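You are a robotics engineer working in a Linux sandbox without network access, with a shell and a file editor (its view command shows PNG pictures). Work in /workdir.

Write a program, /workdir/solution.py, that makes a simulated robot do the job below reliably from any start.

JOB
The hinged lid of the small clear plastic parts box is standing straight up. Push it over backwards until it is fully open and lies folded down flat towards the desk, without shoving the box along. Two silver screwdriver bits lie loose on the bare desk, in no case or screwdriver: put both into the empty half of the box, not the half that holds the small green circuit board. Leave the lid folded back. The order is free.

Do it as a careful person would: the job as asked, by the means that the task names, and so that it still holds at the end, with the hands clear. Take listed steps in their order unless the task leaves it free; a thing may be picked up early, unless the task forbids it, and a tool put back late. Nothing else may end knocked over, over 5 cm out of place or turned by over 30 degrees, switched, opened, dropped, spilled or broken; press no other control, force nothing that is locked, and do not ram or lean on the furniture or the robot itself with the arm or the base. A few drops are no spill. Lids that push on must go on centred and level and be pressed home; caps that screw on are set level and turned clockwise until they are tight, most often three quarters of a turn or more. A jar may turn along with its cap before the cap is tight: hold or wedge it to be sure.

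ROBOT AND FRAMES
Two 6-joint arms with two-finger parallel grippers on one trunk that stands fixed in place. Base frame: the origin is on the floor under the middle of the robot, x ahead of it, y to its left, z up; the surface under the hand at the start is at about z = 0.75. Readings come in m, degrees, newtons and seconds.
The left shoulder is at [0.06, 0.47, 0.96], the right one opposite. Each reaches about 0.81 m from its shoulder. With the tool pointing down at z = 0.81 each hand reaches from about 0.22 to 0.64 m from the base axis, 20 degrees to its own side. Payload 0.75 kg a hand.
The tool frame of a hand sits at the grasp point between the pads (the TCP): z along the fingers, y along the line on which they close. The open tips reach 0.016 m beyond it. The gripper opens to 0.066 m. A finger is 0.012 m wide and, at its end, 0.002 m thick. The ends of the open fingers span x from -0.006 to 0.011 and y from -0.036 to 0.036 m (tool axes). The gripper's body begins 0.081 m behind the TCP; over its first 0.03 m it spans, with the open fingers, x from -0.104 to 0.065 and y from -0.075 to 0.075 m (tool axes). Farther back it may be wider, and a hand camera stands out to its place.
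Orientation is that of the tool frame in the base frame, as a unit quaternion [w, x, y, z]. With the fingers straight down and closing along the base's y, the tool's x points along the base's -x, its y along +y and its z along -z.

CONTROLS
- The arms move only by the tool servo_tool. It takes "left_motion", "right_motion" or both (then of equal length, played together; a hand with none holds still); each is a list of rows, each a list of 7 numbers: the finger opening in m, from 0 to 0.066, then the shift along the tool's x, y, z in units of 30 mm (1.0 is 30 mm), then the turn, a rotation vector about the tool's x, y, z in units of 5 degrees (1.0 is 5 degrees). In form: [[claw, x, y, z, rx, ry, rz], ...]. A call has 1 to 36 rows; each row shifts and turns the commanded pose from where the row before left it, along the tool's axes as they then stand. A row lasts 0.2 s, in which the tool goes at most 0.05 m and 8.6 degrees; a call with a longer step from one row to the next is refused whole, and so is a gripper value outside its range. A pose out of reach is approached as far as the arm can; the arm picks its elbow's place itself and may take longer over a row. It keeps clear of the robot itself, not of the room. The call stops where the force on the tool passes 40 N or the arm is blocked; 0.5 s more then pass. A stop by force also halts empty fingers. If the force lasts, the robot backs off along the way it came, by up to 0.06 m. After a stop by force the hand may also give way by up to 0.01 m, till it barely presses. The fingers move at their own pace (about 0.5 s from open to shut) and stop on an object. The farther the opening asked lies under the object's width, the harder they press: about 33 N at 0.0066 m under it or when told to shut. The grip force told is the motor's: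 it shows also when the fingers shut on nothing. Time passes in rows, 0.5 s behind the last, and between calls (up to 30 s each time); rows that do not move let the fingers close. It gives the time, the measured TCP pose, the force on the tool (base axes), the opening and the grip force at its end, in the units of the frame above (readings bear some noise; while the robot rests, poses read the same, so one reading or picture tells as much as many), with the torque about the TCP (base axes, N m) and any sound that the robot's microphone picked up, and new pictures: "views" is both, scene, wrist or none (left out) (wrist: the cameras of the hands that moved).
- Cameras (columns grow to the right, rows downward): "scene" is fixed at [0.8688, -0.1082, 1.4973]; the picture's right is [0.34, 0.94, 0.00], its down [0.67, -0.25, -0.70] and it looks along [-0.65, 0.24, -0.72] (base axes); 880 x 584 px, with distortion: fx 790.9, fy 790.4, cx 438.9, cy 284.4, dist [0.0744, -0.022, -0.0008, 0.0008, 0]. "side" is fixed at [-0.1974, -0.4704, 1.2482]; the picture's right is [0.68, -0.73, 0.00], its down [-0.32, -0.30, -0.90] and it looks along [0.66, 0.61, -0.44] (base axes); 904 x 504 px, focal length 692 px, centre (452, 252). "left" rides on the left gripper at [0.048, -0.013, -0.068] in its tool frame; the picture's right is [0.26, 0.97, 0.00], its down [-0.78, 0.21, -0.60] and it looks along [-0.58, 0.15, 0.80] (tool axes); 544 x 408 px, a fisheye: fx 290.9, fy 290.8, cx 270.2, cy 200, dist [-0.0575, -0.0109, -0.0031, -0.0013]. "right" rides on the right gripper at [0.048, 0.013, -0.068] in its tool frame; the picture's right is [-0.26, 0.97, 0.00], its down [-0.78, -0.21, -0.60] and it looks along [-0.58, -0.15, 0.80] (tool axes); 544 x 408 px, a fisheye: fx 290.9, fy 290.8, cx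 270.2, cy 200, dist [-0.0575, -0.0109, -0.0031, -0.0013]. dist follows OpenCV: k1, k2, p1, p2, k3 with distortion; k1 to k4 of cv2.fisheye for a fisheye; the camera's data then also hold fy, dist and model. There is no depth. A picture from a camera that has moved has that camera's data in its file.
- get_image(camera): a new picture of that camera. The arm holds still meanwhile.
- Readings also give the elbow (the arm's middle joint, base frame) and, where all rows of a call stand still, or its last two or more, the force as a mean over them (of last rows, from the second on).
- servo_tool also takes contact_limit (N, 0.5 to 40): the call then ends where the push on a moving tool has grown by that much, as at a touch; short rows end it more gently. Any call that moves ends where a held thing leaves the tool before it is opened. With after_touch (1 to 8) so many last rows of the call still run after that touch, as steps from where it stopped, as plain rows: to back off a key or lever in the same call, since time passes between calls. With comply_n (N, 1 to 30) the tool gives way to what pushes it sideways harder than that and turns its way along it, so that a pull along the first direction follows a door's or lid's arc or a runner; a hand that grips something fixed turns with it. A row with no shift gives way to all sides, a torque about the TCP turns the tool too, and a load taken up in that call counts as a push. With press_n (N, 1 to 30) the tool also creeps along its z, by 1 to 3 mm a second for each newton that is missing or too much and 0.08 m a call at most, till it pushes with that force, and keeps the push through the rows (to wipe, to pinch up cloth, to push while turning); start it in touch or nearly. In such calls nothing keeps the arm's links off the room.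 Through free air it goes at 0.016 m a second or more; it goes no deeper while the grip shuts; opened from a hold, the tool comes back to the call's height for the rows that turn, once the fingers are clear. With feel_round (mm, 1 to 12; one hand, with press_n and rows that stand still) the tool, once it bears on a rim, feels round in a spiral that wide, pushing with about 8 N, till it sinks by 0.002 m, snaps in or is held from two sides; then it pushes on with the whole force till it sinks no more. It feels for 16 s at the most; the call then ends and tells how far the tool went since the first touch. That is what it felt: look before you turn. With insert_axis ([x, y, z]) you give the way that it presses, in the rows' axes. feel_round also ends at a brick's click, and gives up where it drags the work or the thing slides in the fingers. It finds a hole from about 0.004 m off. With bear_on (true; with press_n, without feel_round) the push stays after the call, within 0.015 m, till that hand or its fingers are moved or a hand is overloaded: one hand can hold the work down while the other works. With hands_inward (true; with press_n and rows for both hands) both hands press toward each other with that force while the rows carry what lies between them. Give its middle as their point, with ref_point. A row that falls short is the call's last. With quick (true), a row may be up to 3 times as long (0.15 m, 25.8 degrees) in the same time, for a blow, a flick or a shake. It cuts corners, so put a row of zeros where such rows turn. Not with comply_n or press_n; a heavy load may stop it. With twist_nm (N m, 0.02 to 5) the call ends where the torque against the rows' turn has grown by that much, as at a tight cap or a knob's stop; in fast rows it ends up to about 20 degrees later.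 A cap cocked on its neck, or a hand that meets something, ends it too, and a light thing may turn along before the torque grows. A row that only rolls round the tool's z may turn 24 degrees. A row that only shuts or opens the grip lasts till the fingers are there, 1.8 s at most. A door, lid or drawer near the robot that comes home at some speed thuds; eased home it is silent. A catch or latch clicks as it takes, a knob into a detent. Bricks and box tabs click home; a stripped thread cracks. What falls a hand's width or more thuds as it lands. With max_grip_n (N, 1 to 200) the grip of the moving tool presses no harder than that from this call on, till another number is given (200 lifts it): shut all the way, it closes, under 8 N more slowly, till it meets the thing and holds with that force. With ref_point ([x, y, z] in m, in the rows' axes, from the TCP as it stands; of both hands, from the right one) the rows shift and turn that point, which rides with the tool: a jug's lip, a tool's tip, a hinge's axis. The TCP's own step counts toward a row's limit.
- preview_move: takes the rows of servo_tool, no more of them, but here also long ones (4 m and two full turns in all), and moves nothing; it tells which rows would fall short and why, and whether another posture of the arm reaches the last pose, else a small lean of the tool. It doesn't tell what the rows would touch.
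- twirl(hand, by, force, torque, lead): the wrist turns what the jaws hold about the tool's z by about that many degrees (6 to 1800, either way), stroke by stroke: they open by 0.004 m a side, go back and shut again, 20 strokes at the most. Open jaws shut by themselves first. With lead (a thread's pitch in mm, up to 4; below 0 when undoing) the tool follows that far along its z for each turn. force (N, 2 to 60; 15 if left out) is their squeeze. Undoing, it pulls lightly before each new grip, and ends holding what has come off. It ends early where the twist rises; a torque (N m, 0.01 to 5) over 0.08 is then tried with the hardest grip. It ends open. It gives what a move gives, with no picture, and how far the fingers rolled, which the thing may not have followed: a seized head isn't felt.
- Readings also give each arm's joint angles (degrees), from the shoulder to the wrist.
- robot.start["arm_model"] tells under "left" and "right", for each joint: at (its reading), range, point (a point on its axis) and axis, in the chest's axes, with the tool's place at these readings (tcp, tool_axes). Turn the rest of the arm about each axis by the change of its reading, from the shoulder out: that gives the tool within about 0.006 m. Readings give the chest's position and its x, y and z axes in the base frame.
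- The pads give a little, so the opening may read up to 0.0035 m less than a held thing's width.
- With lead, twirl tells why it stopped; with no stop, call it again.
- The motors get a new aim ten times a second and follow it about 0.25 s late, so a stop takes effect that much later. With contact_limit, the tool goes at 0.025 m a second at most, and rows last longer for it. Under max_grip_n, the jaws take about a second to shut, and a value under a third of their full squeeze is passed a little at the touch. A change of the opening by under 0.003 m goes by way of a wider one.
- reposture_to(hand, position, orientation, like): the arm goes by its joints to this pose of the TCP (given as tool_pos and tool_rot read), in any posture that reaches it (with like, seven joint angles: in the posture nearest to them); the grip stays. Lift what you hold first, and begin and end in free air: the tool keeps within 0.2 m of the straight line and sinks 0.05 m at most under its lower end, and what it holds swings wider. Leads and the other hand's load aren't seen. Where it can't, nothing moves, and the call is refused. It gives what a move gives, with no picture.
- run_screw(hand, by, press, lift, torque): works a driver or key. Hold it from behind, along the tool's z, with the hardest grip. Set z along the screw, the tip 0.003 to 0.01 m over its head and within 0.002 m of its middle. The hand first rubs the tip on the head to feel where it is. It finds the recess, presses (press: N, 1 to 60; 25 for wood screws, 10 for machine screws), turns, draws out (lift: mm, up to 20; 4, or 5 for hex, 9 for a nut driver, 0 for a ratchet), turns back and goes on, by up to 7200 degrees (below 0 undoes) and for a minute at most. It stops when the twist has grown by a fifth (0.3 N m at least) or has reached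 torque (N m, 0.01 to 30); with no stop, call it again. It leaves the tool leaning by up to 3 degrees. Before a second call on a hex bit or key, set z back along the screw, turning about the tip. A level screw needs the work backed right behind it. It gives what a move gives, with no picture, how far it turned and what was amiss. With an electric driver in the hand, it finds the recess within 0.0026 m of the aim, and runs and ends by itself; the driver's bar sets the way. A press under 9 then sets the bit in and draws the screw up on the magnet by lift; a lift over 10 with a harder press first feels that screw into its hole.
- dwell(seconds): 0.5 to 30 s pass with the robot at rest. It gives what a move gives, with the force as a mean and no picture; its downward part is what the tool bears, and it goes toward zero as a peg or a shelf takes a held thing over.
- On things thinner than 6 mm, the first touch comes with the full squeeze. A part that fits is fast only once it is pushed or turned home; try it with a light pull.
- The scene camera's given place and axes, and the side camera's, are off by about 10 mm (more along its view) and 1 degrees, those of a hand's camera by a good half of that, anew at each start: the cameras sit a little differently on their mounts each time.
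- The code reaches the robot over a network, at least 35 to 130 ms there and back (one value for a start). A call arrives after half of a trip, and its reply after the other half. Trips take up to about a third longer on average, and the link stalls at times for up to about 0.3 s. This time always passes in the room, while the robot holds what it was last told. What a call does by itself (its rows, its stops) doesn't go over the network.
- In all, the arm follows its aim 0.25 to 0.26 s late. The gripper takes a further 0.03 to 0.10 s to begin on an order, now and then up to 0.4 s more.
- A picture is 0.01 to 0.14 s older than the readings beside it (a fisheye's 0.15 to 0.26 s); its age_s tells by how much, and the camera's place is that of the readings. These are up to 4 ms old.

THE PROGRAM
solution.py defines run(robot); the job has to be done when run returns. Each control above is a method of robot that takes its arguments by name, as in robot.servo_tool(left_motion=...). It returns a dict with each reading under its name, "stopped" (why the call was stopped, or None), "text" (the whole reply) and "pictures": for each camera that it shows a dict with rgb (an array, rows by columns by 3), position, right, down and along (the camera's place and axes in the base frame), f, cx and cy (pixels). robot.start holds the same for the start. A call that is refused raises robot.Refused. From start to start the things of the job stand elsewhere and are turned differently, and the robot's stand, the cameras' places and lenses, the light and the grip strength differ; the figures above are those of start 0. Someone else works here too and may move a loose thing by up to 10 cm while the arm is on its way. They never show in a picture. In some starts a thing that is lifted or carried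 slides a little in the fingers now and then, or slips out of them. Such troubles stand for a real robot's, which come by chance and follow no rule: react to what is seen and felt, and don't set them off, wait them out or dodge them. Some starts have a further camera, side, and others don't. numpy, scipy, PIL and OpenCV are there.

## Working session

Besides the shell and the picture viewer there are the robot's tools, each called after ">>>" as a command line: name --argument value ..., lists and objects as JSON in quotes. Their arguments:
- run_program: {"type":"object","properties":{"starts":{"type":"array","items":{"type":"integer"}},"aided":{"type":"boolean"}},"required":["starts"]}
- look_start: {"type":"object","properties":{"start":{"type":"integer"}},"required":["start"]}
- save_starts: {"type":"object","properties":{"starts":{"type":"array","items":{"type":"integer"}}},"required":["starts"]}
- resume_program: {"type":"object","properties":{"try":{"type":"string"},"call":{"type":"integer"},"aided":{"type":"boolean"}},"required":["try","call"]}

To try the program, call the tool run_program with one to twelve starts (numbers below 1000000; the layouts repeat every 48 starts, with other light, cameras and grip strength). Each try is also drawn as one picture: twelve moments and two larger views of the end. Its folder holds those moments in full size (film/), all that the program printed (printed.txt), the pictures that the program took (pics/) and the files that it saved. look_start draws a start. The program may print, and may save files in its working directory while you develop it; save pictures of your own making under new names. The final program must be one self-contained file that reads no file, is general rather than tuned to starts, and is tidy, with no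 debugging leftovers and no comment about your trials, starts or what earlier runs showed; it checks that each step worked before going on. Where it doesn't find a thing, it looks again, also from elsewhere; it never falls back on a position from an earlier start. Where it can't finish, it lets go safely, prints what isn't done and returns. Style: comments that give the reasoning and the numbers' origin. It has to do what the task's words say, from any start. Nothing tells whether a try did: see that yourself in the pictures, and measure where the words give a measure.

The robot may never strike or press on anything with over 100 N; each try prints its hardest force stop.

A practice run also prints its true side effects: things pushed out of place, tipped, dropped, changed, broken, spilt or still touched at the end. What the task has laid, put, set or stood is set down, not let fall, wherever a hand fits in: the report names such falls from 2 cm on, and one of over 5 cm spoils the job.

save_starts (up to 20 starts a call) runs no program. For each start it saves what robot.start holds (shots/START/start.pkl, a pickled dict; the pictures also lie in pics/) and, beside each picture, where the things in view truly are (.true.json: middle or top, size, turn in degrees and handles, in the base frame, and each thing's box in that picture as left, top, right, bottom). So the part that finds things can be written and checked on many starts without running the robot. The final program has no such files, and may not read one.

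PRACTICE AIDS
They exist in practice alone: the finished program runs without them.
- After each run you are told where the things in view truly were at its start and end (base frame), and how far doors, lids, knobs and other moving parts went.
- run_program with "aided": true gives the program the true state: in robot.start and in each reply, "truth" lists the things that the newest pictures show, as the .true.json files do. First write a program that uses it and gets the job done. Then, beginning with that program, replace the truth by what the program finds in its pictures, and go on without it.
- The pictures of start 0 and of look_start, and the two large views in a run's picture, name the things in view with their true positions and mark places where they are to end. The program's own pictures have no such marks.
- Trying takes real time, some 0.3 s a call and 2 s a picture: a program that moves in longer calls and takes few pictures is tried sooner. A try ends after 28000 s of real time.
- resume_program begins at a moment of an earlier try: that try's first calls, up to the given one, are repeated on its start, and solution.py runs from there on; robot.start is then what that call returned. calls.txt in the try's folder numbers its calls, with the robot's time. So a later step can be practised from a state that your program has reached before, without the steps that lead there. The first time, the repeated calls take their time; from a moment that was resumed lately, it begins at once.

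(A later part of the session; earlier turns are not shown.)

```bash
cd /workdir && cat src/p5_job.py
```

```text
from p4_plan import *
# ---8<---

PUSH_RADIUS = 0.058                          # far out on the lid, where least force is needed, yet well short of its edge
CERTAIN = 1.0                                # the quality of a lead where the fingers have been at a bit
LID_TIPPED = 60.0                            # leaning forward so far, the lid leaves room for the hand behind it

# From z = 0.9 a hand camera has a clear view of 0.14 by 0.4 m, from 0.05 m behind the fingers on (left side).
SURVEY_SPOTS = np.array([(0.25, 0.28), (0.36, 0.28), (0.47, 0.28), (0.57, 0.26),
                         (0.56, 0.1), (0.47, 0.08), (0.36, 0.08), (0.25, 0.08)])
SURVEY_CHANGES = [((0.0, 0.0), 0.0), ((0.04, -0.04), -40.0), ((0.02, 0.02), 40.0)]      # shift and heading, in turn


class Job:
    """Looks, does the next thing that is still to be done, and looks again."""

    def __init__(self, robot):
        self.robot = robot
        self.arms = [Arm(robot, "left"), Arm(robot, "right")]
        self.box = self.desk = None
        self.lid = self.expected = LID_UP    # the lid's angle as last measured, and where it has been pushed to since
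        self.leads = []                      # loose bits seen from afar, the clearest first
        self.misses = []                     # the poses of grasps that brought nothing up
        self.inside = []                     # where bits were last seen in the empty half
        self.delivered = 0
        self.surveys = self.vain_surveys = 0

    # ---- looking

    def use(self, arm):
        for other in self.arms:
            if other is not arm:
                other.park()

    def box_arm(self):
        return min(self.arms, key=lambda arm: apart(arm.shoulder, self.box.hinge))

    def look(self, arm):
        return arm.trued(View(arm.picture(), arm.axes @ arm.mount), arm.tip)

    def survey(self):
        """Both hands go over the desk: finds the box, the loose bits and the bare wood."""
        (shift, yaw), shots = SURVEY_CHANGES[self.surveys % len(SURVEY_CHANGES)], []
        self.surveys += 1
        for arm in self.arms:
            self.use(arm)
            side, taken = np.sign(arm.shoulder[1]), []
            for x, y in SURVEY_SPOTS + shift:
                arm.travel(np.array([x, side * y, 0.9]), side * yaw)
                taken.append((arm.picture(), arm.tip, arm.axes))
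            if arm.mount is None:
                arm.mount = finger_shift([picture for picture, _, _ in taken], arm.tcp, arm.axes)
            if arm.mount is None:
                raise Trouble(f"the {arm.side} camera doesn't show its fingertips")
            shots += [Shot(arm, View(picture, axes @ arm.mount), tip, axes) for picture, tip, axes in taken]
        views = [shot.arm.trued(shot.view, shot.tip) for shot in shots]
        boxes = [(np.linalg.norm(box.board - view.place), box) for view in views if (box := find_box(view))]
        self.box = min(boxes, key=lambda pair: pair[0])[1] if boxes else self.box_from_afar()
        self.desk = Desk(shots, self.box)
        self.note([bit for view in views for bit in loose_bits(view, self.box)
                   if np.linalg.norm(bit.place - view.place) < 0.31])

    def box_from_afar(self):
        box = find_box(View(self.robot.get_image(camera="scene")["pictures"]["scene"]))
        if box is None:
            self.desk = None                 # calls for a new survey
            raise Trouble("the box is not in sight")
        return box

    def facing_lid(self, arm):
        """The heading across the hinge, backwards if the wrist can roll that far."""
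        backwards = self.box.yaw + 90
        return backwards if abs(wrap(backwards - arm.bearing(self.box.hinge))) < 150 else backwards + 180

    def over_box(self, arm):
        """Brings the hand over the box and finds the box from there."""
        self.use(arm)
        for _ in range(4):
            before = self.box
            # The picture ends 0.05 m short of the fingers, so a hand that faces forwards has to stand over the lid.
            yaw = self.facing_lid(arm)
            v = -0.032 if unit(yaw) @ before.v > 0 else 0.035 if self.expected > 120 else -0.005
            arm.hover(before.point(0.0, v, DESK), yaw)
            view = self.look(arm)
            box = find_box(view)
            self.box = box or self.box_from_afar()
            if box and box.matches(before):
                return view
        self.desk = None
        raise Trouble("the box doesn't show from above")

    def inspect(self, arm):
        """Measures the box's place and the lid's angle.

        The hand is tilted by up to 6 degrees against its readings, which shifts the board by 14 mm from up
        here, and by more from higher up. The tilt is the turn that makes the two heights agree.
        """
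        low, low_tip = self.over_box(arm), arm.tip
        arm.move(low_tip - 0.065 * arm.axes[:, 2])
        high = self.look(arm)
        again = find_box(high)
        if again is None or not again.matches(self.box):
            raise Trouble("the box doesn't show in the same place twice")
        sights = [(low, low_tip, self.box.board), (high, arm.tip, again.board)]

        def board_places(tilt):
            turn = Rotation.from_rotvec([*tilt, 0.0])
            return [view.turned(tip, turn).at_level(tip + turn.apply(board - tip), BOARD_Z)
                    for view, tip, board in sights]

        tilt = least_squares(lambda tilt: np.subtract(*board_places(tilt))[:2], [0.0, 0.0], bounds=(-0.15, 0.15)).x
        arm.tilt = arm.tilt + Rotation.from_euler("z", -arm.bearing(arm.tip), degrees=True).apply([*tilt, 0.0])
        views = [view.turned(tip, Rotation.from_rotvec([*tilt, 0.0])) for view, tip, _ in sights]
        self.box = find_box(views[0]) or Box(board_places(tilt)[0], self.box.yaw)
        self.lid = self.expected = lid_angle(views, self.box, self.expected)
        self.desk = Desk(self.desk.shots, self.box)      # the tilt had shifted the map too

    def look_inside(self, arm):
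        """Counts the bits in the empty half, from close by."""
        spot = self.box.empty_half + 0.014 * unit(yaw_and_lean(arm.axes)[0])        # the fingers hide what is beyond
        arm.move(spot - 0.085 * arm.axes[:, 2], step=0.012, via=[at_height(arm.tip, max(arm.tip[2], CARRY))])
        view = self.look(arm)
        self.inside = bits_inside(view, find_box(view) or self.box)

    def note(self, bits):
        """Adds sightings to the leads. The hands' tilt errors put the same bit up to 3 cm apart in two pictures."""
        for bit in sorted(bits, key=lambda bit: -bit.quality):
            if self.worth_trying(bit) and all(apart(bit.place, lead.place) > 0.03 for lead in self.leads):
                self.leads.append(bit)
        self.leads.sort(key=lambda lead: -lead.quality)

    def failed_yaws(self, bit):
        return [miss.yaw for miss in self.misses if apart(miss.tip, bit.place) < 0.02]

    def worth_trying(self, bit):
        """It lies on bare wood and hasn't kept escaping the fingers. Most faint sightings are glints on other things."""
        return (self.desk.gap(bit.place[None])[0] > 0 and bit.place[0] > self.desk.edge - 0.02
                and len(self.failed_yaws(bit)) < (6 if bit.quality > 0.09 else 2))

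    def bits_near(self, view, point, radius):
        """The loose bits round a point, the clearest first."""
        return [bit for bit in loose_bits(view, self.box) if apart(bit.place, point) < radius and self.worth_trying(bit)]

    # ---- the lid

    def stroke(self, arm, path):
        """Comes down at the path's start with shut fingers and follows it slowly."""
        yaw = self.facing_lid(arm)
        options = [Pose(path[-1], yaw, lean, (pitch / 6) ** 2 + (roll / 8) ** 2)
                   for lean, pitch, roll in leans(yaw, range(-27, 28, 3), range(-27, 28, 3))]
        pose = best_pose(arm, options, 0.0, self.desk, lambda points: np.ones(len(points)))
        if pose is None:
            raise Trouble("the lid is out of reach")
        arm.travel(at_height(path[0], TRAVEL), pose.yaw, pose.lean, opening=0.0)
        arm.move(path[0], pose.yaw, pose.lean, step=0.012)
        arm.move(path[-1], pose.yaw, pose.lean, step=0.006, via=path[1:-1])

    def arc(self, start, end):
        """The fingertips' way round the hinge, led in from 35 mm off. They touch the lid 7 mm from their middle."""
        box, sense = self.box, np.sign(end - start)
        points = [box.hinge + PUSH_RADIUS * box.along_lid(angle) - sense * 0.007 * np.sin(np.radians(angle)) * box.v
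                  for angle in np.linspace(start, end, 16)]
        return [points[0] - sense * 0.03 * box.v] + points

    def fold_lid(self, arm):
        """Round the hinge till just short of its stop, then straight down, 2 mm more for the readings' error."""
        *path, _, _, end = self.arc(min(self.lid, 145.0), LID_FLAT)
        self.stroke(arm, path + [end + 0.014 * UP])
        self.expected = LID_FLAT
        arm.move(end + 0.005 * UP, step=0.003)
        arm.lower(end[2] + arm.tip[2] - arm.lowest() - 0.002)

    def tip_lid(self, arm):
        path = self.arc(self.lid, LID_TIPPED)
        self.stroke(arm, path + [path[-1] + 0.015 * self.box.v + 0.01 * UP])
        self.expected = LID_TIPPED

    def raise_lid(self, arm):
        """Stands a lid up that leans forward.

        Its edge meets the fingers' side and has to rise, at first by 0.6 of its way back. The fingers rise
        more steeply, so that their friction lifts it; else the two would jam and the box be shoved.
        """
        edge = self.box.hinge + LID_LENGTH * self.box.along_lid(self.lid)
        self.stroke(arm, [edge - 0.037 * self.box.v - 0.045 * UP, self.box.point(0.0, -0.003, HINGE_Z + 0.071)])
        self.expected = LID_UP

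    def in_lids_way(self, arm, bit):
        """Whether the folded lid would lie over the bit, or so close beside it that it is hard to pick up."""
        if self.box.outside(bit.place, v_range=(0.0, LID_LENGTH)) > 0.05:
            return False
        pose = plan_grasp(arm, bit, self.desk, self.box, LID_FLAT)
        return pose is None or pose.cost > 10 or self.box.outside(bit.place, v_range=(0.0, LID_LENGTH)) < 0.02

    def bit_behind_lid(self, arm):
        """The bit that is in the lid's way, or None. Looks from three places along the lid, which shows edge-on."""
        behind, seen = self.box.point(0.0, 0.045, DESK), []
        along = min((self.box.yaw, self.box.yaw + 180), key=lambda yaw: abs(wrap(yaw - arm.bearing(behind))))
        for shift in (-0.055, 0.0, 0.055):
            arm.hover(behind + shift * unit(along), along)
            seen += self.bits_near(self.look(arm), behind, 0.12)
        for bit in sorted(seen, key=lambda bit: -bit.quality):
            # A glint on something tall moves from picture to picture; the sightings of a bit add up.
            evidence = sum(other.quality for other in seen if apart(other.place, bit.place) < 0.008)
            known = any(lead.quality > 0.1 and apart(lead.place, bit.place) < 0.03 for lead in self.leads)
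            if (evidence > 0.1 or known) and self.in_lids_way(arm, bit):
                return bit
        return None

    def open_lid(self):
        """One step towards the folded lid; the next one begins by measuring what came of it."""
        arm = self.box_arm()
        self.inspect(arm)
        if self.lid >= FOLDED:
            return
        bit = self.bit_behind_lid(arm)
        if bit is None:
            self.inspect(arm)
            (self.raise_lid if self.lid < 80 else self.fold_lid)(arm)
            return
        # A cost over 16 means that the hand is squeezed between the lid and something else.
        now, tipped = (plan_grasp(arm, bit, self.desk, self.box, angle) for angle in (self.lid, LID_TIPPED))
        if self.lid > 80 and tipped and (now is None or now.cost > max(16, tipped.cost + 5)):
            self.inspect(arm)
            self.tip_lid(arm)
        else:
            self.pick(arm, bit)

    # ---- the bits

    def pick(self, arm, bit):
        """Comes down over the bit, looking again on the way, and pinches its shank."""
        pose = plan_grasp(arm, bit, self.desk, self.box, self.lid, self.failed_yaws(bit))
        if pose is None:
            raise Trouble("the hand doesn't fit over the bit")
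        self.leads = [bit] + [lead for lead in self.leads if apart(lead.place, bit.place) > 0.035]
        self.misses.append(pose)
        arm.travel(at_height(bit.place, TRAVEL), pose.yaw, pose.lean, opening=0.03)
        # The hand's tilt error shifts what its camera sees by less and less as the fingertips come down to it.
        thickers = []
        for height in (0.075, 0.045, 0.022):
            arm.move(at_height(bit.place, DESK + height), pose.yaw, pose.lean, step=0.015)
            view = self.look(arm)
            if not thickers:
                bit = next(iter(self.bits_near(view, bit.place, 0.025)), bit)
            bit, thicker = trace_bit(view, bit)
            if bit is None:
                raise Trouble("the bit is no longer where it was")
            thickers.append(thicker)
        self.leads[0] = bit._replace(quality=CERTAIN)
        self.straddle(arm, bit, pose, 0.0045 * np.clip(np.mean(thickers[1:]) / 0.3, -1.0, 1.0))
        # Tilted fingers touch the desk with one tip only. Nearly shut, both come down to it, and they must
        # stay there while they pinch: above the hexagon's corners they would slide off it.
        arm.grip(0.008)
        arm.lower(arm.tip[2] - 0.002)
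        arm.grip(PINCH)
        if arm.holds():
            arm.rise(CARRY)
        if not arm.holds():
            arm.grip(0.012)
            raise Trouble("the fingers missed the bit")
        self.misses.pop()
        self.leads.pop(0)

    def straddle(self, arm, bit, pose, to_shank):
        """Stands the open fingers on the desk either side of the shank, whose middle is `to_shank` along the bit."""
        arm.opening = 0.02 + 0.012 * abs(np.sin(np.radians(pose.yaw - bit.axis)))
        aim = bit.place + to_shank * unit(bit.axis)
        for last in (False, False, True):
            arm.move(at_height(aim, DESK + 0.007), pose.yaw, pose.lean, step=0.003, via=[at_height(aim, DESK + 0.016)])
            arm.lower(DESK - 0.008)
            if arm.lowest() > DESK + 0.008:
                raise Trouble("a finger came down on something beside the bit")
            # Height readings are off by up to 4 mm, which shifts the slanting view as much. Now the desk is known.
            seen, _ = trace_bit(self.look(arm), bit._replace(place=at_height(bit.place, arm.lowest() + 0.002)))
            if seen is None or seen.quality < 0.7 or last:       # a poor fit means that a finger hides part of it
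                return
            # Tilted along the bit, the fingertips bite nearer their low corner.
            bite = arm.tip - 0.005 * arm.axes[2, 0] * arm.axes[:, 0]
            bit, miss = seen, at_height(seen.place + to_shank * unit(seen.axis) - bite, 0.0)
            if abs(miss @ unit(bit.axis)) < 0.003 and abs(miss @ unit(bit.axis + 90)) < 0.005:
                return
            aim = aim + miss
            arm.move(at_height(arm.tip, DESK + 0.016), pose.yaw, pose.lean, step=0.006)

    def fetch(self, lead):
        """Checks a lead from right above, with the arm that has the shortest reach to it and to the box."""
        able = [arm for arm in self.arms if apart(arm.shoulder, lead.place) < FARTHEST + 0.02]
        if not able:
            return
        arm = min(able, key=lambda arm: max(apart(arm.shoulder, lead.place), apart(arm.shoulder, self.box.empty_half)))
        self.use(arm)
        # Tall things stand at the desk's ends; the camera sees 0.15 m to either side.
        spot = np.clip(lead.place, [0.0, -0.31, 0.0], [1.0, 0.31, 1.0])
        arm.hover(spot, arm.bearing(spot))
        view = self.look(arm)
        bits = self.bits_near(view, lead.place, 0.13)
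        self.note(bits)
        bit = next((bit for bit in bits if apart(bit.place, lead.place) < 0.04), None)
        if bit is None and lead.quality == CERTAIN:
            bit = next(filter(self.worth_trying, bits_by_clutter(view, find_box(view) or self.box, lead.place)), None)
        if bit:
            self.pick(arm, bit)

    def carry(self, arm, pose):
        way, low = self.desk.way(arm, arm.tip, pose.tip, self.box, self.lid)
        low = low and not any(apart(point, bump) < 0.04 for point in way for bump in arm.bumps)
        height = CARRY if low else TRAVEL
        arm.rise(height)
        way = [at_height(point, height) for point in way]
        arm.move(way[-1], pose.yaw, pose.lean, step=0.016, via=way[:-1])
        if not low:
            arm.move(at_height(pose.tip, CARRY), pose.yaw, pose.lean, step=0.016)
        if not arm.holds():
            raise Trouble("the bit slipped out")

    def set_down(self, arm, pose):
        """Down by feel, and open in two stages, so that the bit is neither let fall nor flicked."""
        arm.move(pose.tip + 0.005 * UP, pose.yaw, pose.lean, step=0.004, via=[pose.tip + 0.028 * UP])
        arm.lower(pose.tip[2] - 0.009)
        if self.box.outside(pose.tip) < 0:   # fingers that press on the light box would drag it as they open
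            arm.relax()
        if not arm.holds():
            raise Trouble("the bit slipped out")
        arm.grip(0.007)
        arm.grip(0.011)
        self.vain_surveys = 0

    def lay_aside(self, arm):
        """On the bare desk, out of the lid's way, where the arm that is nearer the box can take the bit up again."""
        taker = min(self.arms, key=lambda arm: apart(arm.shoulder, self.box.empty_half))
        pose = plan_stopover(arm, taker, self.desk, self.box, self.lid)
        if pose is None:
            raise Trouble("there is no free spot for the bit")
        self.carry(arm, pose)
        self.set_down(arm, pose)
        self.leads.insert(0, Bit(at_height(pose.tip, BIT_Z), pose.yaw, CERTAIN))

    def put_in_box(self, arm, pose):
        """Stops over the empty half to find the box once more, as this hand sees it in this posture."""
        self.carry(arm, pose._replace(tip=self.box.point(0.026, -0.038, CARRY) + 0.012 * unit(pose.yaw)))
        box = find_box(self.look(arm))
        if box is None or not box.matches(self.box):
            self.over_box(arm)
            raise Trouble("the box is no longer where it was")
        self.box = box
        pose = plan_place(arm, self.desk, box, self.inside)
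        if pose is None:
            return self.lay_aside(arm)
        self.set_down(arm, pose)
        self.delivered += 1
        self.look_inside(arm)

    def deliver(self, arm):
        pose = plan_place(arm, self.desk, self.box, self.inside) if self.lid >= FOLDED else None
        try:
            if pose:
                self.put_in_box(arm, pose)
            else:
                self.lay_aside(arm)
        except Trouble:
            if not arm.holds():
                self.leads.insert(0, Bit(at_height(arm.tip, BIT_Z), 0.0, CERTAIN))
            raise

    # ---- the whole job

    def step(self):
        """Does the next thing; False when nothing is left to do. The lid comes first: it is in the hands' way."""
        holder = next((arm for arm in self.arms if arm.holds()), None)
        if self.desk is None:
            self.survey()
        elif holder:
            self.deliver(holder)
        elif self.lid < FOLDED:
            self.open_lid()
        elif min(self.delivered, len(self.inside)) >= 2:
            self.inspect(self.box_arm())     # the hands have been close by the lid since it was measured
            return self.lid < FOLDED
        elif self.leads:
            self.fetch(self.leads.pop(0))
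        elif self.vain_surveys < (1 if max(self.delivered, len(self.inside)) >= 2 else len(SURVEY_CHANGES)):
            self.vain_surveys += 1
            self.survey()
        else:
            return False
        return True

    def attempt(self, action, *arguments):
        """The action's result, or None if it went wrong."""
        try:
            return action(*arguments)
        except (Trouble, self.robot.Refused) as trouble:
            print(f"Setback: {trouble}.")
            return None

    def let_go(self, arm):
        """A bit that is still in the hand is lowered onto whatever lies below it."""
        if arm.holds():
            arm.lower(DESK - 0.006)
            arm.grip(0.011)

    def work(self):
        for _ in range(50):                  # the job takes 5 to 14 steps; the rest are for false leads and retries
            if self.attempt(self.step) is False or sum(len(arm.bumps) for arm in self.arms) > 5:
                break
        for arm in self.arms:
            self.attempt(self.let_go, arm)
            self.attempt(arm.park)
        undone = [] if self.lid >= FOLDED else ["the lid is not folded flat"]
        if min(self.delivered, len(self.inside)) < 2:
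            undone.append(f"of the two bits, {self.delivered} went into the box and {len(self.inside)} show there")
        print("Not done: " + "; ".join(undone) + "." if undone else "Done: the lid lies flat and both bits are in the box.")


def run(robot):
    Job(robot).work()
```

```bash
cd /workdir && cat src/p4_plan.py && cat src/p1_motion.py
```

```text
from p3_find import *
from scipy.ndimage import binary_opening, distance_transform_edt, gaussian_filter1d, map_coordinates
from scipy.sparse import coo_matrix
from scipy.sparse.csgraph import dijkstra
# ---8<---

TALL = DESK + 0.1                            # things other than bare wood are taken to be this high
CARRY = DESK + 0.042                         # over the box's walls, yet a bit that slips has not far to fall
FARTHEST = 0.69                              # from the shoulder, with the fingers leaning by 33 degrees

Pose = namedtuple("Pose", "tip yaw lean cost")
Shot = namedtuple("Shot", "arm view tip axes")


def hand_points(opening):
    """Points on the underside of the hand, from the middle of the fingertips (tool frame, from its outline)."""
    points = []
    for back in (0.0, 0.01, 0.02, 0.032, 0.045, 0.056, 0.068, 0.082):        # the fingers widen over 68 mm
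        share = min(back / 0.068, 1.0)
        for x in np.linspace(-0.005 - 0.026 * share, 0.005 + 0.02 * share, 3):
            points += [[x, side * (opening / 2 + 0.002 + 0.025 * share), -back] for side in (-1, 1)]
    for xs, ys, back in ((np.linspace(-0.035, 0.03, 5), np.linspace(-0.075, 0.075, 9), 0.097),      # rail
                         (np.linspace(0.04, 0.065, 3), np.linspace(-0.025, 0.025, 3), 0.084),       # hand camera
                         (np.linspace(-0.107, -0.05, 4), np.linspace(-0.025, 0.025, 3), 0.111)):    # housing opposite
        points += [[x, y, -back] for x in xs for y in ys]
    return np.array(points)


class Desk:
    """Where the desk is bare, as the distance of each spot from the nearest thing other than the box.

    `gaps` counts only things wide enough to be tall, as far as no picture shows wood in their place.
    `room` counts every lead and pin too, as the nearest picture shows them, and the desk's front edge.
    """

    STEP = 0.005

    def __init__(self, shots, box):
        self.shots, self.points = shots, grid(BENCH_MIDDLE, BENCH_HALF, self.STEP, DESK)
        boxed = box.outside(self.points) < 0.012
        bare, spotless, lit = boxed.copy(), np.ones_like(boxed), np.zeros_like(boxed)
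        nearest = np.full(boxed.shape, np.inf)
        for arm, view, tip, axes in shots:
            view = arm.trued(view, tip)
            distance, layers = np.linalg.norm(self.points - view.place, axis=-1), view.sample(self.points)
            wood, near = layers[..., 2] > 0.5, distance < 0.38                       # beyond, a pixel is over 1.3 mm
            bare |= binary_opening(wood & near, np.ones((3, 3)))
            best = near & (distance < nearest) & view.shows(self.points, tip, axes)
            spotless[best], lit[best], nearest[best] = wood[best], layers[best, 3] > 60, distance[best]
        # The floor is of wood too, but darker. The desk begins where 12 cm of it show side by side.
        widths = binary_opening(spotless & lit, np.ones((5, 5))).sum(axis=1) * self.STEP
        self.edge = self.points[np.argmax(widths >= 0.12), 0, 0]
        inland = self.points[..., 0] - self.edge
        things = binary_opening(~bare & (inland > 0.01), np.ones((3, 3)))
        self.gaps = (distance_transform_edt(~things) - distance_transform_edt(things)) * self.STEP
        self.room = np.minimum(distance_transform_edt(boxed | spotless & ~things) * self.STEP, inland - 0.005)

    def gap(self, points):
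        cells = (points[..., :2] - self.points[0, 0, :2]) / self.STEP
        return map_coordinates(self.gaps, np.moveaxis(cells, -1, 0), order=1, mode="nearest")

    def risk(self, points):
        """Cost of having the hand's points low over or beside things of unknown height."""
        beside, above = 0.03 - self.gap(points), TALL + 0.018 - points[..., 2]
        depths = np.clip(np.minimum(beside, above), 0.0, 0.04) / 0.01
        return depths.max() ** 2 + 0.25 * np.sum(depths ** 2)

    def way(self, arm, start, end, box, lid):
        """A way to carry a bit, and whether it may be taken low.

        It keeps over bare wood and off the lid and the board's half, so that a bit that slips can be picked up again.
        """
        points = self.points[::2, ::2]
        gaps = np.minimum(self.gaps[::2, ::2], box.from_lid(points + (CARRY + 0.02 - DESK) * UP, lid) + 0.05 * (lid >= FOLDED))
        shunned = np.minimum(box.outside(points, u_range=(-BOX_HALF, 0.0)),
                             box.outside(points, v_range=(0.0, LID_LENGTH * (lid >= FOLDED))))
        beyond = np.linalg.norm((points - arm.shoulder)[..., :2], axis=-1) > FARTHEST
        cost = (1 + (np.clip(0.06 - np.minimum(gaps, points[..., 0] - self.edge), 0, 0.06) / 0.012) ** 2
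                + (np.clip(0.03 - shunned, 0, 0.03) / 0.008) ** 2 + 500 * beyond).ravel()
        flat = points.reshape(-1, 3)
        index = np.arange(len(flat)).reshape(points.shape[:2])
        pairs = np.hstack([[a.ravel(), b.ravel()] for a, b in (
            (index[1:], index[:-1]), (index[:, 1:], index[:, :-1]),
            (index[1:, 1:], index[:-1, :-1]), (index[1:, :-1], index[:-1, 1:]))])
        weights = cost[pairs].sum(axis=0) * np.linalg.norm(flat[pairs[0]] - flat[pairs[1]], axis=1)
        first, last = (np.linalg.norm((flat - point)[:, :2], axis=1).argmin() for point in (start, end))
        _, towards = dijkstra(coo_matrix((weights, pairs), shape=(len(flat),) * 2), directed=False, indices=last,
                              return_predecessors=True)
        cells = [first]
        while cells[-1] != last:
            cells.append(towards[cells[-1]])
        way = gaussian_filter1d(flat[cells], 1.5, axis=0, mode="nearest")[2:-2:2]
        return list(way) + [end], gaps.ravel()[cells].min() > 0.008


def best_pose(arm, options, opening, desk, clearance, caution=1.0):
    """The cheapest of the options that the arm reaches and that keeps clear of the box, or None.

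    clearance(points) is the distance from the box's parts. The hand is truly up to 6 degrees from where it is
    read, so what is needed grows with the distance from the fingertips: 3 mm there, 12 mm at the rail.
    """
    outline, rated = hand_points(opening), []
    needed = 0.003 + 0.075 * np.linalg.norm(outline, axis=1)
    for option in options:
        axes = attitude(option.yaw, option.lean)
        if arm.stretch(option.tip, axes) > REACH or abs(wrap(option.yaw - arm.bearing(option.tip))) > 160:
            continue
        points = option.tip + outline @ axes.T
        spare = (clearance(points) / needed).min()
        if spare > 1.0:
            cost = option.cost + caution * desk.risk(points) + 4 * max(2.5 - spare, 0.0) ** 2
            rated.append(option._replace(cost=cost))
    for option in sorted(rated, key=lambda option: option.cost):
        if arm.joints_allow(option.tip, option.lean):
            return option
    return None


def leans(yaw, pitches, rolls):
    """(lean, pitch, roll) for the fingers tilted along the hand's heading and across it."""
    return [((pitch * unit(yaw) + roll * unit(yaw + 90))[:2], pitch, roll) for pitch in pitches for roll in rolls]


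def plan_grasp(arm, bit, desk, box, lid, failed=()):
    """A tilt along the bit is harmless; a tilt across it lifts one finger.

    The pads turn a bit that lies up to 30 degrees askew; at 45 they may as well push it out from between them.
    `failed` holds the headings with which this bit has been missed, maybe because the hand stood on something.
    """
    options = []
    for skew in range(-45, 46, 15):
        for yaw in (bit.axis + skew, bit.axis + skew + 180):
            cost = (skew / 30) ** 2 + (skew / 26) ** 4 + 5 * sum(abs(wrap(yaw - other)) < 10 for other in failed)
            options += [Pose(at_height(bit.place, DESK), yaw, lean, cost + (pitch / 12) ** 2 + (roll / 4) ** 2)
                        for lean, pitch, roll in leans(yaw, range(-35, 36, 5), range(-12, 13, 4))]
    return best_pose(arm, options, 0.024, desk, lambda points: box.clearance(points, lid), 1.0 + len(failed))


def plan_place(arm, desk, box, taken):
    """In the empty half, beside what lies there. Facing across the hinge keeps the board in the hand's view."""
    options = []
    for u in (0.02, 0.026, 0.032, 0.038):
        for v in (-0.044, -0.038, -0.032):
            tip = box.point(u, v, FLOOR_Z + 0.004)
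            crowding = sum((max(0.013 - abs((other - tip) @ box.u), 0.0) / 0.005) ** 2 for other in taken)
            for yaw in (box.yaw + 90, box.yaw - 90):
                options += [Pose(tip, yaw, lean, crowding + (pitch / 14) ** 2 + (roll / 14) ** 2)
                            for lean, pitch, roll in leans(yaw, range(-32, 33, 4), range(-32, 33, 4))
                            if np.hypot(pitch, roll) < 35]
    return best_pose(arm, options, 0.011, desk, lambda points: box.clearance(points, LID_FLAT))


def plan_stopover(giver, taker, desk, box, lid):
    """A roomy spot out of the lid's way where one arm can lay the bit down and the other, or the same, take it up.

    The map is up to 2 cm off, and the bit has to show with bare wood all round it; hence 6 cm of room are asked for.
    """
    points = desk.points.reshape(-1, 3)
    room = np.minimum(desk.room.ravel() - 0.005, box.outside(points, v_range=(-BOX_DEPTH, LID_LENGTH)))
    for bump in giver.bumps + taker.bumps:
        room = np.minimum(room, np.linalg.norm((points - bump)[:, :2], axis=1) - 0.02)
    giving, taking = (np.linalg.norm((points - arm.shoulder)[:, :2], axis=1) for arm in (giver, taker))
    detour = np.linalg.norm(points - box.hinge, axis=1)
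    cost = ((np.clip(0.06 - room, 0, None) / 0.008) ** 2 + (np.clip(giving - 0.62, 0, None) / 0.04) ** 2
            + (np.clip(taking - 0.58, 0, None) / 0.04) ** 2 + (detour / 0.12) ** 2)
    cost[(room < 0.015) | (giving > FARTHEST + 0.02) | (taking > FARTHEST - 0.02) | (detour > 0.27)] = np.inf
    rated = []
    for _ in range(8):
        spot, spot_cost = points[cost.argmin()], cost.min()
        if spot_cost == np.inf:
            break
        cost[np.linalg.norm(points - spot, axis=1) < 0.025] = np.inf
        # Laid pointing at the taker's shoulder, the bit suits a hand that leans outward to reach it.
        options = [Pose(spot + 0.003 * UP, yaw, lean, (pitch / 14) ** 2 + (roll / 14) ** 2)
                   for yaw in (taker.bearing(spot), taker.bearing(spot) + 180)
                   for lean, pitch, roll in leans(yaw, range(-40, 41, 4), range(-40, 41, 4)) if np.hypot(pitch, roll) < 43]
        laying = best_pose(giver, options, 0.011, desk, lambda points: box.clearance(points, lid), 0.25)
        taking = laying and plan_grasp(taker, Bit(spot, laying.yaw, 1.0), desk, box, LID_FLAT)
        if taking:                           # laying a bit down is far less delicate than taking it up
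            rated.append(laying._replace(cost=spot_cost + 0.3 * laying.cost + taking.cost))
    return min(rated, key=lambda pose: pose.cost, default=None)
import cv2
import numpy as np
from scipy.optimize import least_squares
from scipy.spatial.transform import Rotation

DESK = 0.75                                  # height of the desk top, from the task
UP = np.array([0.0, 0.0, 1.0])
FINGERS_DOWN = np.diag([-1.0, 1.0, -1.0])    # tool axes with the fingers straight down
TIP = np.array([0.003, 0.0, 0.016])          # middle of the fingers' ends, tool frame
WRIST = np.array([0.0, 0.0, -0.2])           # wrist centre, tool frame (arm model)
REACH = 0.575                                # of 0.606; with a straighter elbow its friction reads as 40 N at the hand
OPEN = 0.066
PINCH = 0.0025                               # 7 N on a 4 mm bit (5 N a mm); a full squeeze shoots it out of the tips
TRAVEL = 0.885                               # tip height that clears the upright lid (0.85) and the clutter


class Trouble(Exception):
    """A step did not work out; the caller backs off, looks again and retries."""


def unit(angle):
    """Level unit vector at a heading in degrees."""
    return np.array([np.cos(np.radians(angle)), np.sin(np.radians(angle)), 0.0])


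def heading(vector):
    return np.degrees(np.arctan2(vector[1], vector[0]))


def wrap(angle):
    return (angle + 180.0) % 360.0 - 180.0


def at_height(point, z):
    return np.array([point[0], point[1], z])


def apart(a, b):
    """Distance of two points, seen from above."""
    return float(np.hypot(a[0] - b[0], a[1] - b[1]))


def attitude(yaw, lean=(0.0, 0.0)):
    """Tool axes: the hand camera faces heading `yaw`, the fingers lean by the level vector `lean` (degrees)."""
    tilt = Rotation.from_rotvec([lean[1], -lean[0], 0.0], degrees=True)
    return (tilt * Rotation.from_euler("z", yaw, degrees=True)).as_matrix() @ FINGERS_DOWN


def yaw_and_lean(axes):
    """The inverse of attitude()."""
    level = axes[:2, 2]
    size = np.linalg.norm(level)
    lean = level / max(size, 1e-9) * np.degrees(np.arctan2(size, -axes[2, 2]))
    upright = attitude(0.0, lean) @ FINGERS_DOWN
    return heading(-(upright.T @ axes)[:, 0]), lean


class Arm:
    """One arm: its readings, its kinematics, and moves that make up for the joints' friction."""

    JOINTS = [0, 1, 3, 4, 5, 6]              # the third of the seven readings is a fixed dummy

    def __init__(self, robot, side):
        self.robot, self.side = robot, side
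        model = robot.start["arm_model"][side]
        chest = np.array(robot.start["chest position"])
        self.zero = np.array(model["at"])[self.JOINTS]
        self.limits = np.array(model["range"])[self.JOINTS]
        self.pivots = np.array(model["point"])[self.JOINTS] + chest
        spins = np.array(model["axis"])[self.JOINTS]
        self.spins = spins / np.linalg.norm(spins, axis=1, keepdims=True)
        self.zero_tcp = np.array(model["tcp"]) + chest
        self.zero_axes = Rotation.from_matrix(np.array(model["tool_axes"]).T).as_matrix()
        self.shoulder = self.pivots[1]
        self.slack = np.zeros(6)             # command minus reading, per joint, in degrees
        self.opening = OPEN
        self.mount = None                    # the hand camera's offset from its given place, once measured
        self.tilt = np.zeros(3)              # the hand's true attitude against the read one, seen along the arm
        self.bumps = []                      # where the fingertips were when a move was stopped by force
        self.joints = self.zero
        self.read(robot.start)

    def read(self, reply):
        w, x, y, z = reply[self.side + "_tool_rot"]
        self.axes = Rotation.from_quat([x, y, z, w]).as_matrix()
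        self.tcp = np.array(reply[self.side + "_tool_pos"])
        self.tip = self.tcp + self.axes @ TIP
        self.joints = self.inverse(self.tip, self.axes, np.array(reply[self.side + "_joint angles"])[self.JOINTS])
        self.width = reply[self.side + "_gripper_width"]
        self.squeeze = reply[self.side + "_grasp_force"]
        self.force = np.array(reply[self.side + "_force"])

    def forward(self, joints):
        """TCP, tool axes and Jacobian at these joint angles."""
        turn, shift, lines = np.eye(3), np.zeros(3), []
        for pivot, spin, angle in zip(self.pivots, self.spins, np.radians(joints - self.zero)):
            lines.append((turn @ pivot + shift, turn @ spin))
            step = cv2.Rodrigues(spin * angle)[0]
            turn, shift = turn @ step, turn @ (pivot - step @ pivot) + shift
        tcp = turn @ self.zero_tcp + shift
        points, spins = np.array(lines).transpose(1, 0, 2)
        return tcp, turn @ self.zero_axes, np.hstack([np.cross(spins, tcp - points), spins]).T

    def inverse(self, tip, axes, joints):
        """Joint angles for a pose, by Newton steps from a posture close by."""
        for _ in range(12):
            tcp, now, jacobian = self.forward(joints)
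            miss = np.r_[tip - axes @ TIP - tcp, cv2.Rodrigues(axes @ now.T)[0].ravel()]
            if np.abs(miss).max() < 2e-5:
                break
            joints = joints + np.clip(np.degrees(np.linalg.lstsq(jacobian, miss, rcond=1e-3)[0]), -15, 15)
        return joints

    def bearing(self, point):
        return heading(point - self.shoulder)

    def stretch(self, tip, axes):
        return np.linalg.norm(tip + axes @ (WRIST - TIP) - self.shoulder)

    def lean_to_reach(self, tip, lean=(0.0, 0.0)):
        """Adds as much outward lean as it takes to bring the wrist within reach."""
        outward, lean = unit(self.bearing(tip))[:2], np.array(lean, float)
        while self.stretch(tip, attitude(0.0, lean)) > REACH and np.linalg.norm(lean) < 70:
            lean += 0.25 * outward
        return lean

    def joints_allow(self, tip, lean):
        """Whether the joints before the roll stay 4 degrees inside their ranges at this pose."""
        joints = self.inverse(tip, attitude(self.bearing(tip), lean), np.r_[self.joints[:5], 0.0])[:5]
        return bool(np.all((joints > self.limits[:5, 0] + 4) & (joints < self.limits[:5, 1] - 4)))

    def dead_band(self, joints):
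        """How far each joint trails its command while it turns down / up (degrees, measured in free air).

        The shoulder's friction grows with its load, so with the hand's distance: over 2 cm at the fingers.
        """
        distance = apart(self.forward(joints)[0], self.shoulder)
        return (np.array([-0.2, -3.4 * distance, -0.1, 0.0, -0.45, -0.2]),
                np.array([0.15, 0.35, 0.65, 0.0, 0.0, 0.25]))

    def line(self, tips, yaw, lean, step):
        """Poses along straight lines through the points; the roll goes the way round that its joint allows."""
        yaw0, lean0 = yaw_and_lean(self.axes)
        corners = np.vstack([self.tip, tips])
        lengths = np.r_[0.0, np.cumsum(np.linalg.norm(np.diff(corners, axis=0), axis=1) + 1e-9)]
        bearing0, bearing1 = self.bearing(corners[0]), self.bearing(corners[-1])
        roll0, roll1 = wrap(yaw0 - bearing0), wrap(yaw - bearing1)
        turn = max(abs(roll1 - roll0 + bearing1 - bearing0), np.linalg.norm(lean - lean0))
        count = int(max(1, np.ceil(lengths[-1] / step), np.ceil(turn / 6.0)))
        poses = []
        for share in np.arange(1, count + 1) / count:
            point = np.array([np.interp(share * lengths[-1], lengths, axis) for axis in corners.T])
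            poses.append((point, attitude(self.bearing(point) + roll0 + share * (roll1 - roll0),
                                          self.lean_to_reach(point, lean0 + share * (lean - lean0)))))
        return poses

    def follow(self, poses):
        """Takes the tip through the poses. A joint that turns round gets its dead band added at once."""
        joints, slack = self.joints, self.slack
        commands, sense, anchor = [joints + slack], np.zeros(6), joints
        for tip, axes in poses:
            target = self.inverse(tip, axes, joints)
            # A joint counts as under way once it is to go 0.15 degrees: about a millimetre at the fingers.
            moved = np.abs(target - anchor) > 0.15
            sense = np.where(moved, np.sign(target - anchor), sense)
            anchor = np.where(moved, target, anchor)
            low, high = self.dead_band(target)
            slack = np.where(sense > 0, high, np.where(sense < 0, low, slack))
            if len(commands) == 1:
                commands.append(joints + slack)
            joints = target
            commands.append(joints + slack)
        before = self.joints
        self.play(self.rows(commands))
        # A joint that did turn is at the edge of its band; one that stuck has taken up part of it.
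        low, high = self.dead_band(self.joints)
        turned = (np.abs(self.joints - before) > 0.3) & (sense != 0)
        self.slack = np.where(turned, slack, np.clip(commands[-1] - self.joints, low, high))

    def lower(self, z):
        """Goes on from a descent in steps of 2 mm: to the height z, or till the fingers bear on something.

        Friction alone makes the hand trail and shows as force, so a touch is when both grow (2 N a millimetre).
        """
        top, sliding, sunk = self.tip[2], max(self.force[2], 4.0), 0.0
        while self.tip[2] > z + 0.0005:
            depth = np.clip(self.tip[2] - z, 0.001, 0.002)
            command = self.joints + self.slack
            deeper = self.inverse(self.tip - depth * UP, self.axes, self.joints) + self.slack
            self.play(self.rows([command, deeper]))
            self.slack, sunk = deeper - self.joints, sunk + depth
            behind = sunk - (top - self.tip[2])
            if behind > 0.007 or behind > 0.0015 and self.force[2] > sliding + 3.0:
                break

    def relax(self):
        """Puts each command in the middle of its dead band: the hand stays where it is, and presses on nothing."""
        middle = np.mean(self.dead_band(self.joints), axis=0)
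        self.play(self.rows([self.joints + self.slack, self.joints + middle]))
        self.slack = middle

    def rows(self, commands):
        """servo_tool rows (units of 30 mm and 5 degrees) through these joint commands."""
        rows = []
        for start, end in zip(commands, commands[1:]):
            (tcp0, axes0, _), (tcp1, axes1, _) = self.forward(start), self.forward(end)
            turn = Rotation.from_matrix(axes0.T @ axes1).as_rotvec()
            parts = int(max(np.linalg.norm(tcp1 - tcp0) / 0.048, np.degrees(np.linalg.norm(turn)) / 8.4)) + 1
            for part in range(parts):
                axes = axes0 @ Rotation.from_rotvec(turn * part / parts).as_matrix()
                row = np.r_[self.opening, axes.T @ (tcp1 - tcp0) / 0.03 / parts, np.degrees(turn) / 5.0 / parts]
                rows.append(row.tolist())
        return rows

    def play(self, rows):
        rows = rows + [[self.opening, 0, 0, 0, 0, 0, 0]]     # the arm is 0.25 s late: let it settle
        for first in range(0, len(rows), 36):
            held = self.holds()
            reply = self.robot.servo_tool(**{self.side + "_motion": rows[first:first + 36]})
            self.read(reply)
            if reply["stopped"]:
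                self.slack = np.zeros(6)     # after a stop the command is put where the tool is
                if held == self.holds():     # else it stopped because the bit slipped out
                    self.bumps.append(self.tip)
                raise Trouble(f"the {self.side} arm stopped: {reply['stopped']}")

    def move(self, tip, yaw=None, lean=None, step=0.025, via=()):
        """Takes the tip along straight lines, `step` metres a row."""
        yaw_now, lean_now = yaw_and_lean(self.axes)
        self.follow(self.line([*via, tip], yaw_now if yaw is None else yaw,
                              lean_now if lean is None else np.array(lean, float), step))

    def rise(self, z=TRAVEL):
        if self.tip[2] < z - 0.012:
            self.move(at_height(self.tip, z), via=[self.tip + 0.01 * UP], step=0.012)

    def travel(self, tip, yaw, lean=(0.0, 0.0), opening=OPEN):
        """Up out of the clutter first; the fingers change their opening only on the way across."""
        self.rise()
        self.opening = PINCH if self.holds() else opening
        self.move(tip, yaw, lean)

    def hover(self, point, yaw):
        """Points the fingers at a spot from above; the hand camera then has it in clear view, short of them."""
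        outward, tip, lean = unit(self.bearing(point)), at_height(point, TRAVEL), 0.0
        while self.stretch(tip, attitude(0.0, lean * outward[:2])) > REACH and lean < 50:
            lean += 0.5
            tip = at_height(point - (TRAVEL - DESK) * np.tan(np.radians(lean)) * outward, TRAVEL)
        self.travel(tip, yaw, lean * outward[:2])

    def grip(self, opening):
        self.opening = opening
        self.play([[opening, 0, 0, 0, 0, 0, 0]])

    def lowest(self):
        """Height of the lowest corner of the tilted fingertips, which are 10 mm wide."""
        return self.tip[2] - 0.005 * abs(self.axes[2, 0]) - self.opening / 2 * abs(self.axes[2, 1])

    def holds(self):
        """The pinch leaves a gap, so empty fingers press with next to nothing."""
        return self.opening == PINCH and self.squeeze > 2.0

    def park(self):
        """High up on its own side, out of the other arm's way."""
        spot = np.array([0.33, np.sign(self.shoulder[1]) * 0.36, 0.98])
        if np.linalg.norm(self.tip - spot) > 0.03:
            self.travel(spot, 0.0)

    def picture(self):
        return self.robot.get_image(camera=self.side)["pictures"][self.side]

    def trued(self, view, tip):
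        """A view of the hand camera, taken with the fingers at `tip`, put right by the hand's measured tilt."""
        tilt = Rotation.from_euler("z", self.bearing(tip), degrees=True).apply(self.tilt)
        return view.turned(tip, Rotation.from_rotvec(tilt))
```

```bash
cd /workdir/runs/020_start269 && awk '$1>=248' dev.txt | cut -c1-240 | tail -60; ls pics | tail -8; cat printed.txt | tail -20 | cut -c1-300
```

```text
 248.2      . r [0.3788 -0.1314 0.7521] w0.0201 g0 [-8.3, -8.1, 8.3]  
 248.2     pic 48 lid 170.0 [0.478, -0.074, 0.773] 0.0 f [0.508, -0.112, 0.754] c [0.373, -0.135, 0.752]
 248.2     < trace_bit [Bit([0.3731 -0.1349] ax-135 q0.87), -0.944]
 249.4    . r [0.3781 -0.1298 0.7519] w0.0083 g1 [-9.6, -7.9, 7.6]  
 249.4    > lower right 0.750
 250.4     . r [0.3782 -0.1297 0.7518] w0.0083 g0 [-13.8, -11.7, 10.1]  
 251.3     . r [0.3783 -0.1296 0.7517] w0.0082 g0 [-16.1, -15.8, 16.9]  
 253.0    . r [0.3803 -0.1270 0.7518] w0.0044 g8 [-9.8, -8.9, 11.6]  
 254.8    . r [0.3788 -0.1311 0.7895] w0.0044 g8 [-1.7, -0.2, -9.7]  
 254.8  > deliver  right
 254.8   < plan_place Pose([0.5130 -0.1172 0.7560] yaw-90 lean[4. 0.] c1.3)
 254.8   > put_in_box  right Pose([0.5130 -0.1172 0.7560] yaw-90 lean[4. 0.] c1.3)
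 254.8    > carry  right Pose([0.5010 -0.1232 0.7920] yaw-90 lean[4. 0.] c1.3)
 254.8     way low True 9
 260.8     . r [0.5025 -0.1238 0.7949] w0.0044 g7 [-18.3, -14.4, 1.7]  
 260.8    pic 49 lid 170.0 [0.478, -0.074, 0.773] 0.0 f [0.508, -0.112, 0.754] c [0.503, -0.115, 0.796]
 260.8    < plan_place Pose([0.5138 -0.1174 0.7560] yaw-90 lean[4. 0.] c1.0)
 260.8    > set_down  right Pose([0.5138 -0.1174 0.7560] yaw-90 lean[4. 0.] c1.0)
 264.3     . r [0.5132 -0.1174 0.7590] w0.0044 g8 [0.5, 0.6, 5.5]  
 264.3     > lower right 0.747
 265.3      . r [0.5130 -0.1173 0.7577] w0.0044 g8 [3.5, 2.8, 3.9]  
 266.2      . r [0.5127 -0.1176 0.7566] w0.0044 g8 [-6.5, -5.3, 6.0]  
 267.2      . r [0.5132 -0.1175 0.7564] w0.0044 g8 [-7.8, -7.3, 7.2]  
 268.2      . r [0.5129 -0.1181 0.7525] w0.0044 g8 [-12.7, -10.4, 8.1]  
 269.1      . r [0.5132 -0.1177 0.7525] w0.0044 g8 [-7.9, -8.1, 9.6]  
 270.1     . r [0.5133 -0.1176 0.7527] w0.0044 g8 [-9.8, -8.9, -0.9]  
 271.1     . r [0.5135 -0.1165 0.7536] w0.0062 g0 [-5.4, -4.6, -0.1]  
 272.0     . r [0.5135 -0.1162 0.7536] w0.0112 g0 [8.8, 6.0, -0.7]  
 272.0    > look_inside  right
 274.6     . r [0.4968 -0.1255 0.8335] w0.0112 g0 [19.1, 14.0, -4.0]  
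 274.6     pic 50 lid 170.0 [0.473, -0.073, 0.773] 0.0 f [0.475, -0.112, 0.754] c [0.515, -0.108, 0.754]
 274.6    <inside [[0.5124 -0.1084 0.7540], [0.4734 -0.1174 0.7540]]
 274.6  > inspect  right
 276.7   . r [0.4976 -0.1256 0.8855] w0.0112 g0 [0.6, 0.1, -8.6]  
 284.4   . r [0.4771 -0.1046 0.8865] w0.0660 g0 [-18.3, -15.9, -3.1]  
 284.4   pic 51 lid 170.0 [0.473, -0.073, 0.773] 0.0 f [0.475, -0.112, 0.754] c [0.515, -0.108, 0.754]
 286.0   . r [0.4740 -0.1050 0.9507] w0.0660 g0 [19.8, 16.4, 2.5]  
 286.0   pic 52 lid 170.0 [0.473, -0.073, 0.773] 0.0 f [0.475, -0.112, 0.754] c [0.515, -0.108, 0.754]
 286.0  <inspect Box([0.4714 -0.0707] 0) lid 170.0 tilt [-2.2  0.2]
224_right.json
224_right.png
236_right.json
236_right.png
239_right.json
239_right.png
241_right.json
241_right.png
Setback: the fingers missed the bit.
Done: the lid lies flat and both bits are in the box.
```

```bash
cd /workdir/tmp && cat c7.py && python c7.py 020_start269:49,50,51,52 && awk '$1>=100 && $1<=124' ../runs/020_start269/dev.txt | cut -c1-200
```

```text
from data import *
ims=[]
for r,idx in [a.split(':') for a in sys.argv[1:]]:
    P=loadrun('/workdir/runs/'+r)
    for i in idx.split(','):
        im=P[int(i)]['pic']['rgb'].copy();cv2.putText(im,r[-3:]+' '+i,(5,20),0,0.7,(255,255,0),2);ims.append(im[:300])
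save('a.png',mont(ims,4,0.72))
 100.5    . r [0.3969 -0.2236 0.7908] w0.0040 g7 [-1.4, -1.3, -8.1]  
 100.5  > deliver  right
 100.5   < plan_place Pose([0.5061 -0.1184 0.7560] yaw-90 lean[0. 0.] c0.0)
 100.5   > put_in_box  right Pose([0.5061 -0.1184 0.7560] yaw-90 lean[0. 0.] c0.0)
 100.5    > carry  right Pose([0.5001 -0.1244 0.7920] yaw-90 lean[0. 0.] c0.0)
 100.5     way low True 7
 106.6     . r [0.5033 -0.1271 0.7931] w0.0040 g7 [-16.7, -13.9, 3.0]  
 106.6    pic 30 lid 170.0 [0.478, -0.074, 0.773] 0.0 f [0.505, -0.125, 0.792] c [0.606, 0.204, 0.752]
 106.6    < plan_place Pose([0.5070 -0.1172 0.7560] yaw-90 lean[0. 0.] c0.0)
 106.6    > set_down  right Pose([0.5070 -0.1172 0.7560] yaw-90 lean[0. 0.] c0.0)
 110.0     . r [0.5068 -0.1162 0.7625] w0.0040 g8 [4.3, 2.4, 5.3]  
 110.0     > lower right 0.747
 111.0      . r [0.5066 -0.1157 0.7602] w0.0040 g9 [3.9, 2.4, 4.9]  
 112.0      . r [0.5057 -0.1166 0.7577] w0.0040 g8 [-10.1, -8.7, 6.0]  
 112.9      . r [0.5067 -0.1158 0.7574] w0.0040 g8 [2.2, 0.8, 6.0]  
 113.9      . r [0.5058 -0.1163 0.7536] w0.0040 g8 [-16.7, -14.1, 6.2]  
 114.8      . r [0.5059 -0.1161 0.7533] w0.0040 g7 [-17.4, -13.4, 7.0]  
 115.8      . r [0.5068 -0.1155 0.7532] w0.0037 g7 [-4.8, -4.1, 7.6]  
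 116.7      . r [0.5072 -0.1151 0.7530] w0.0037 g7 [-1.2, -0.7, 8.3]  
 117.7      . r [0.5073 -0.1151 0.7529] w0.0037 g7 [-12.6, -10.1, 10.2]  
 118.7     . r [0.5086 -0.1138 0.7545] w0.0037 g7 [9.6, 8.0, 0.6]  
 120.1     . r [0.5084 -0.1135 0.7546] w0.0077 g0 [-2.2, -1.9, -1.0]  
 121.1     . r [0.5081 -0.1132 0.7546] w0.0102 g0 [-1.7, -0.7, -0.1]  
 121.1    > look_inside  right
 123.7     . r [0.5040 -0.1286 0.8318] w0.0102 g0 [21.8, 17.6, -4.4]  
 123.7     pic 31 lid 170.0 [0.478, -0.074, 0.773] 0.0 f [0.508, -0.112, 0.754] c [0.606, 0.204, 0.752]
 123.7    <inside [[0.5054 -0.1102 0.7540]]
 123.7  > fetch  Bit([0.6016 0.1941] ax88 q0.17)
```

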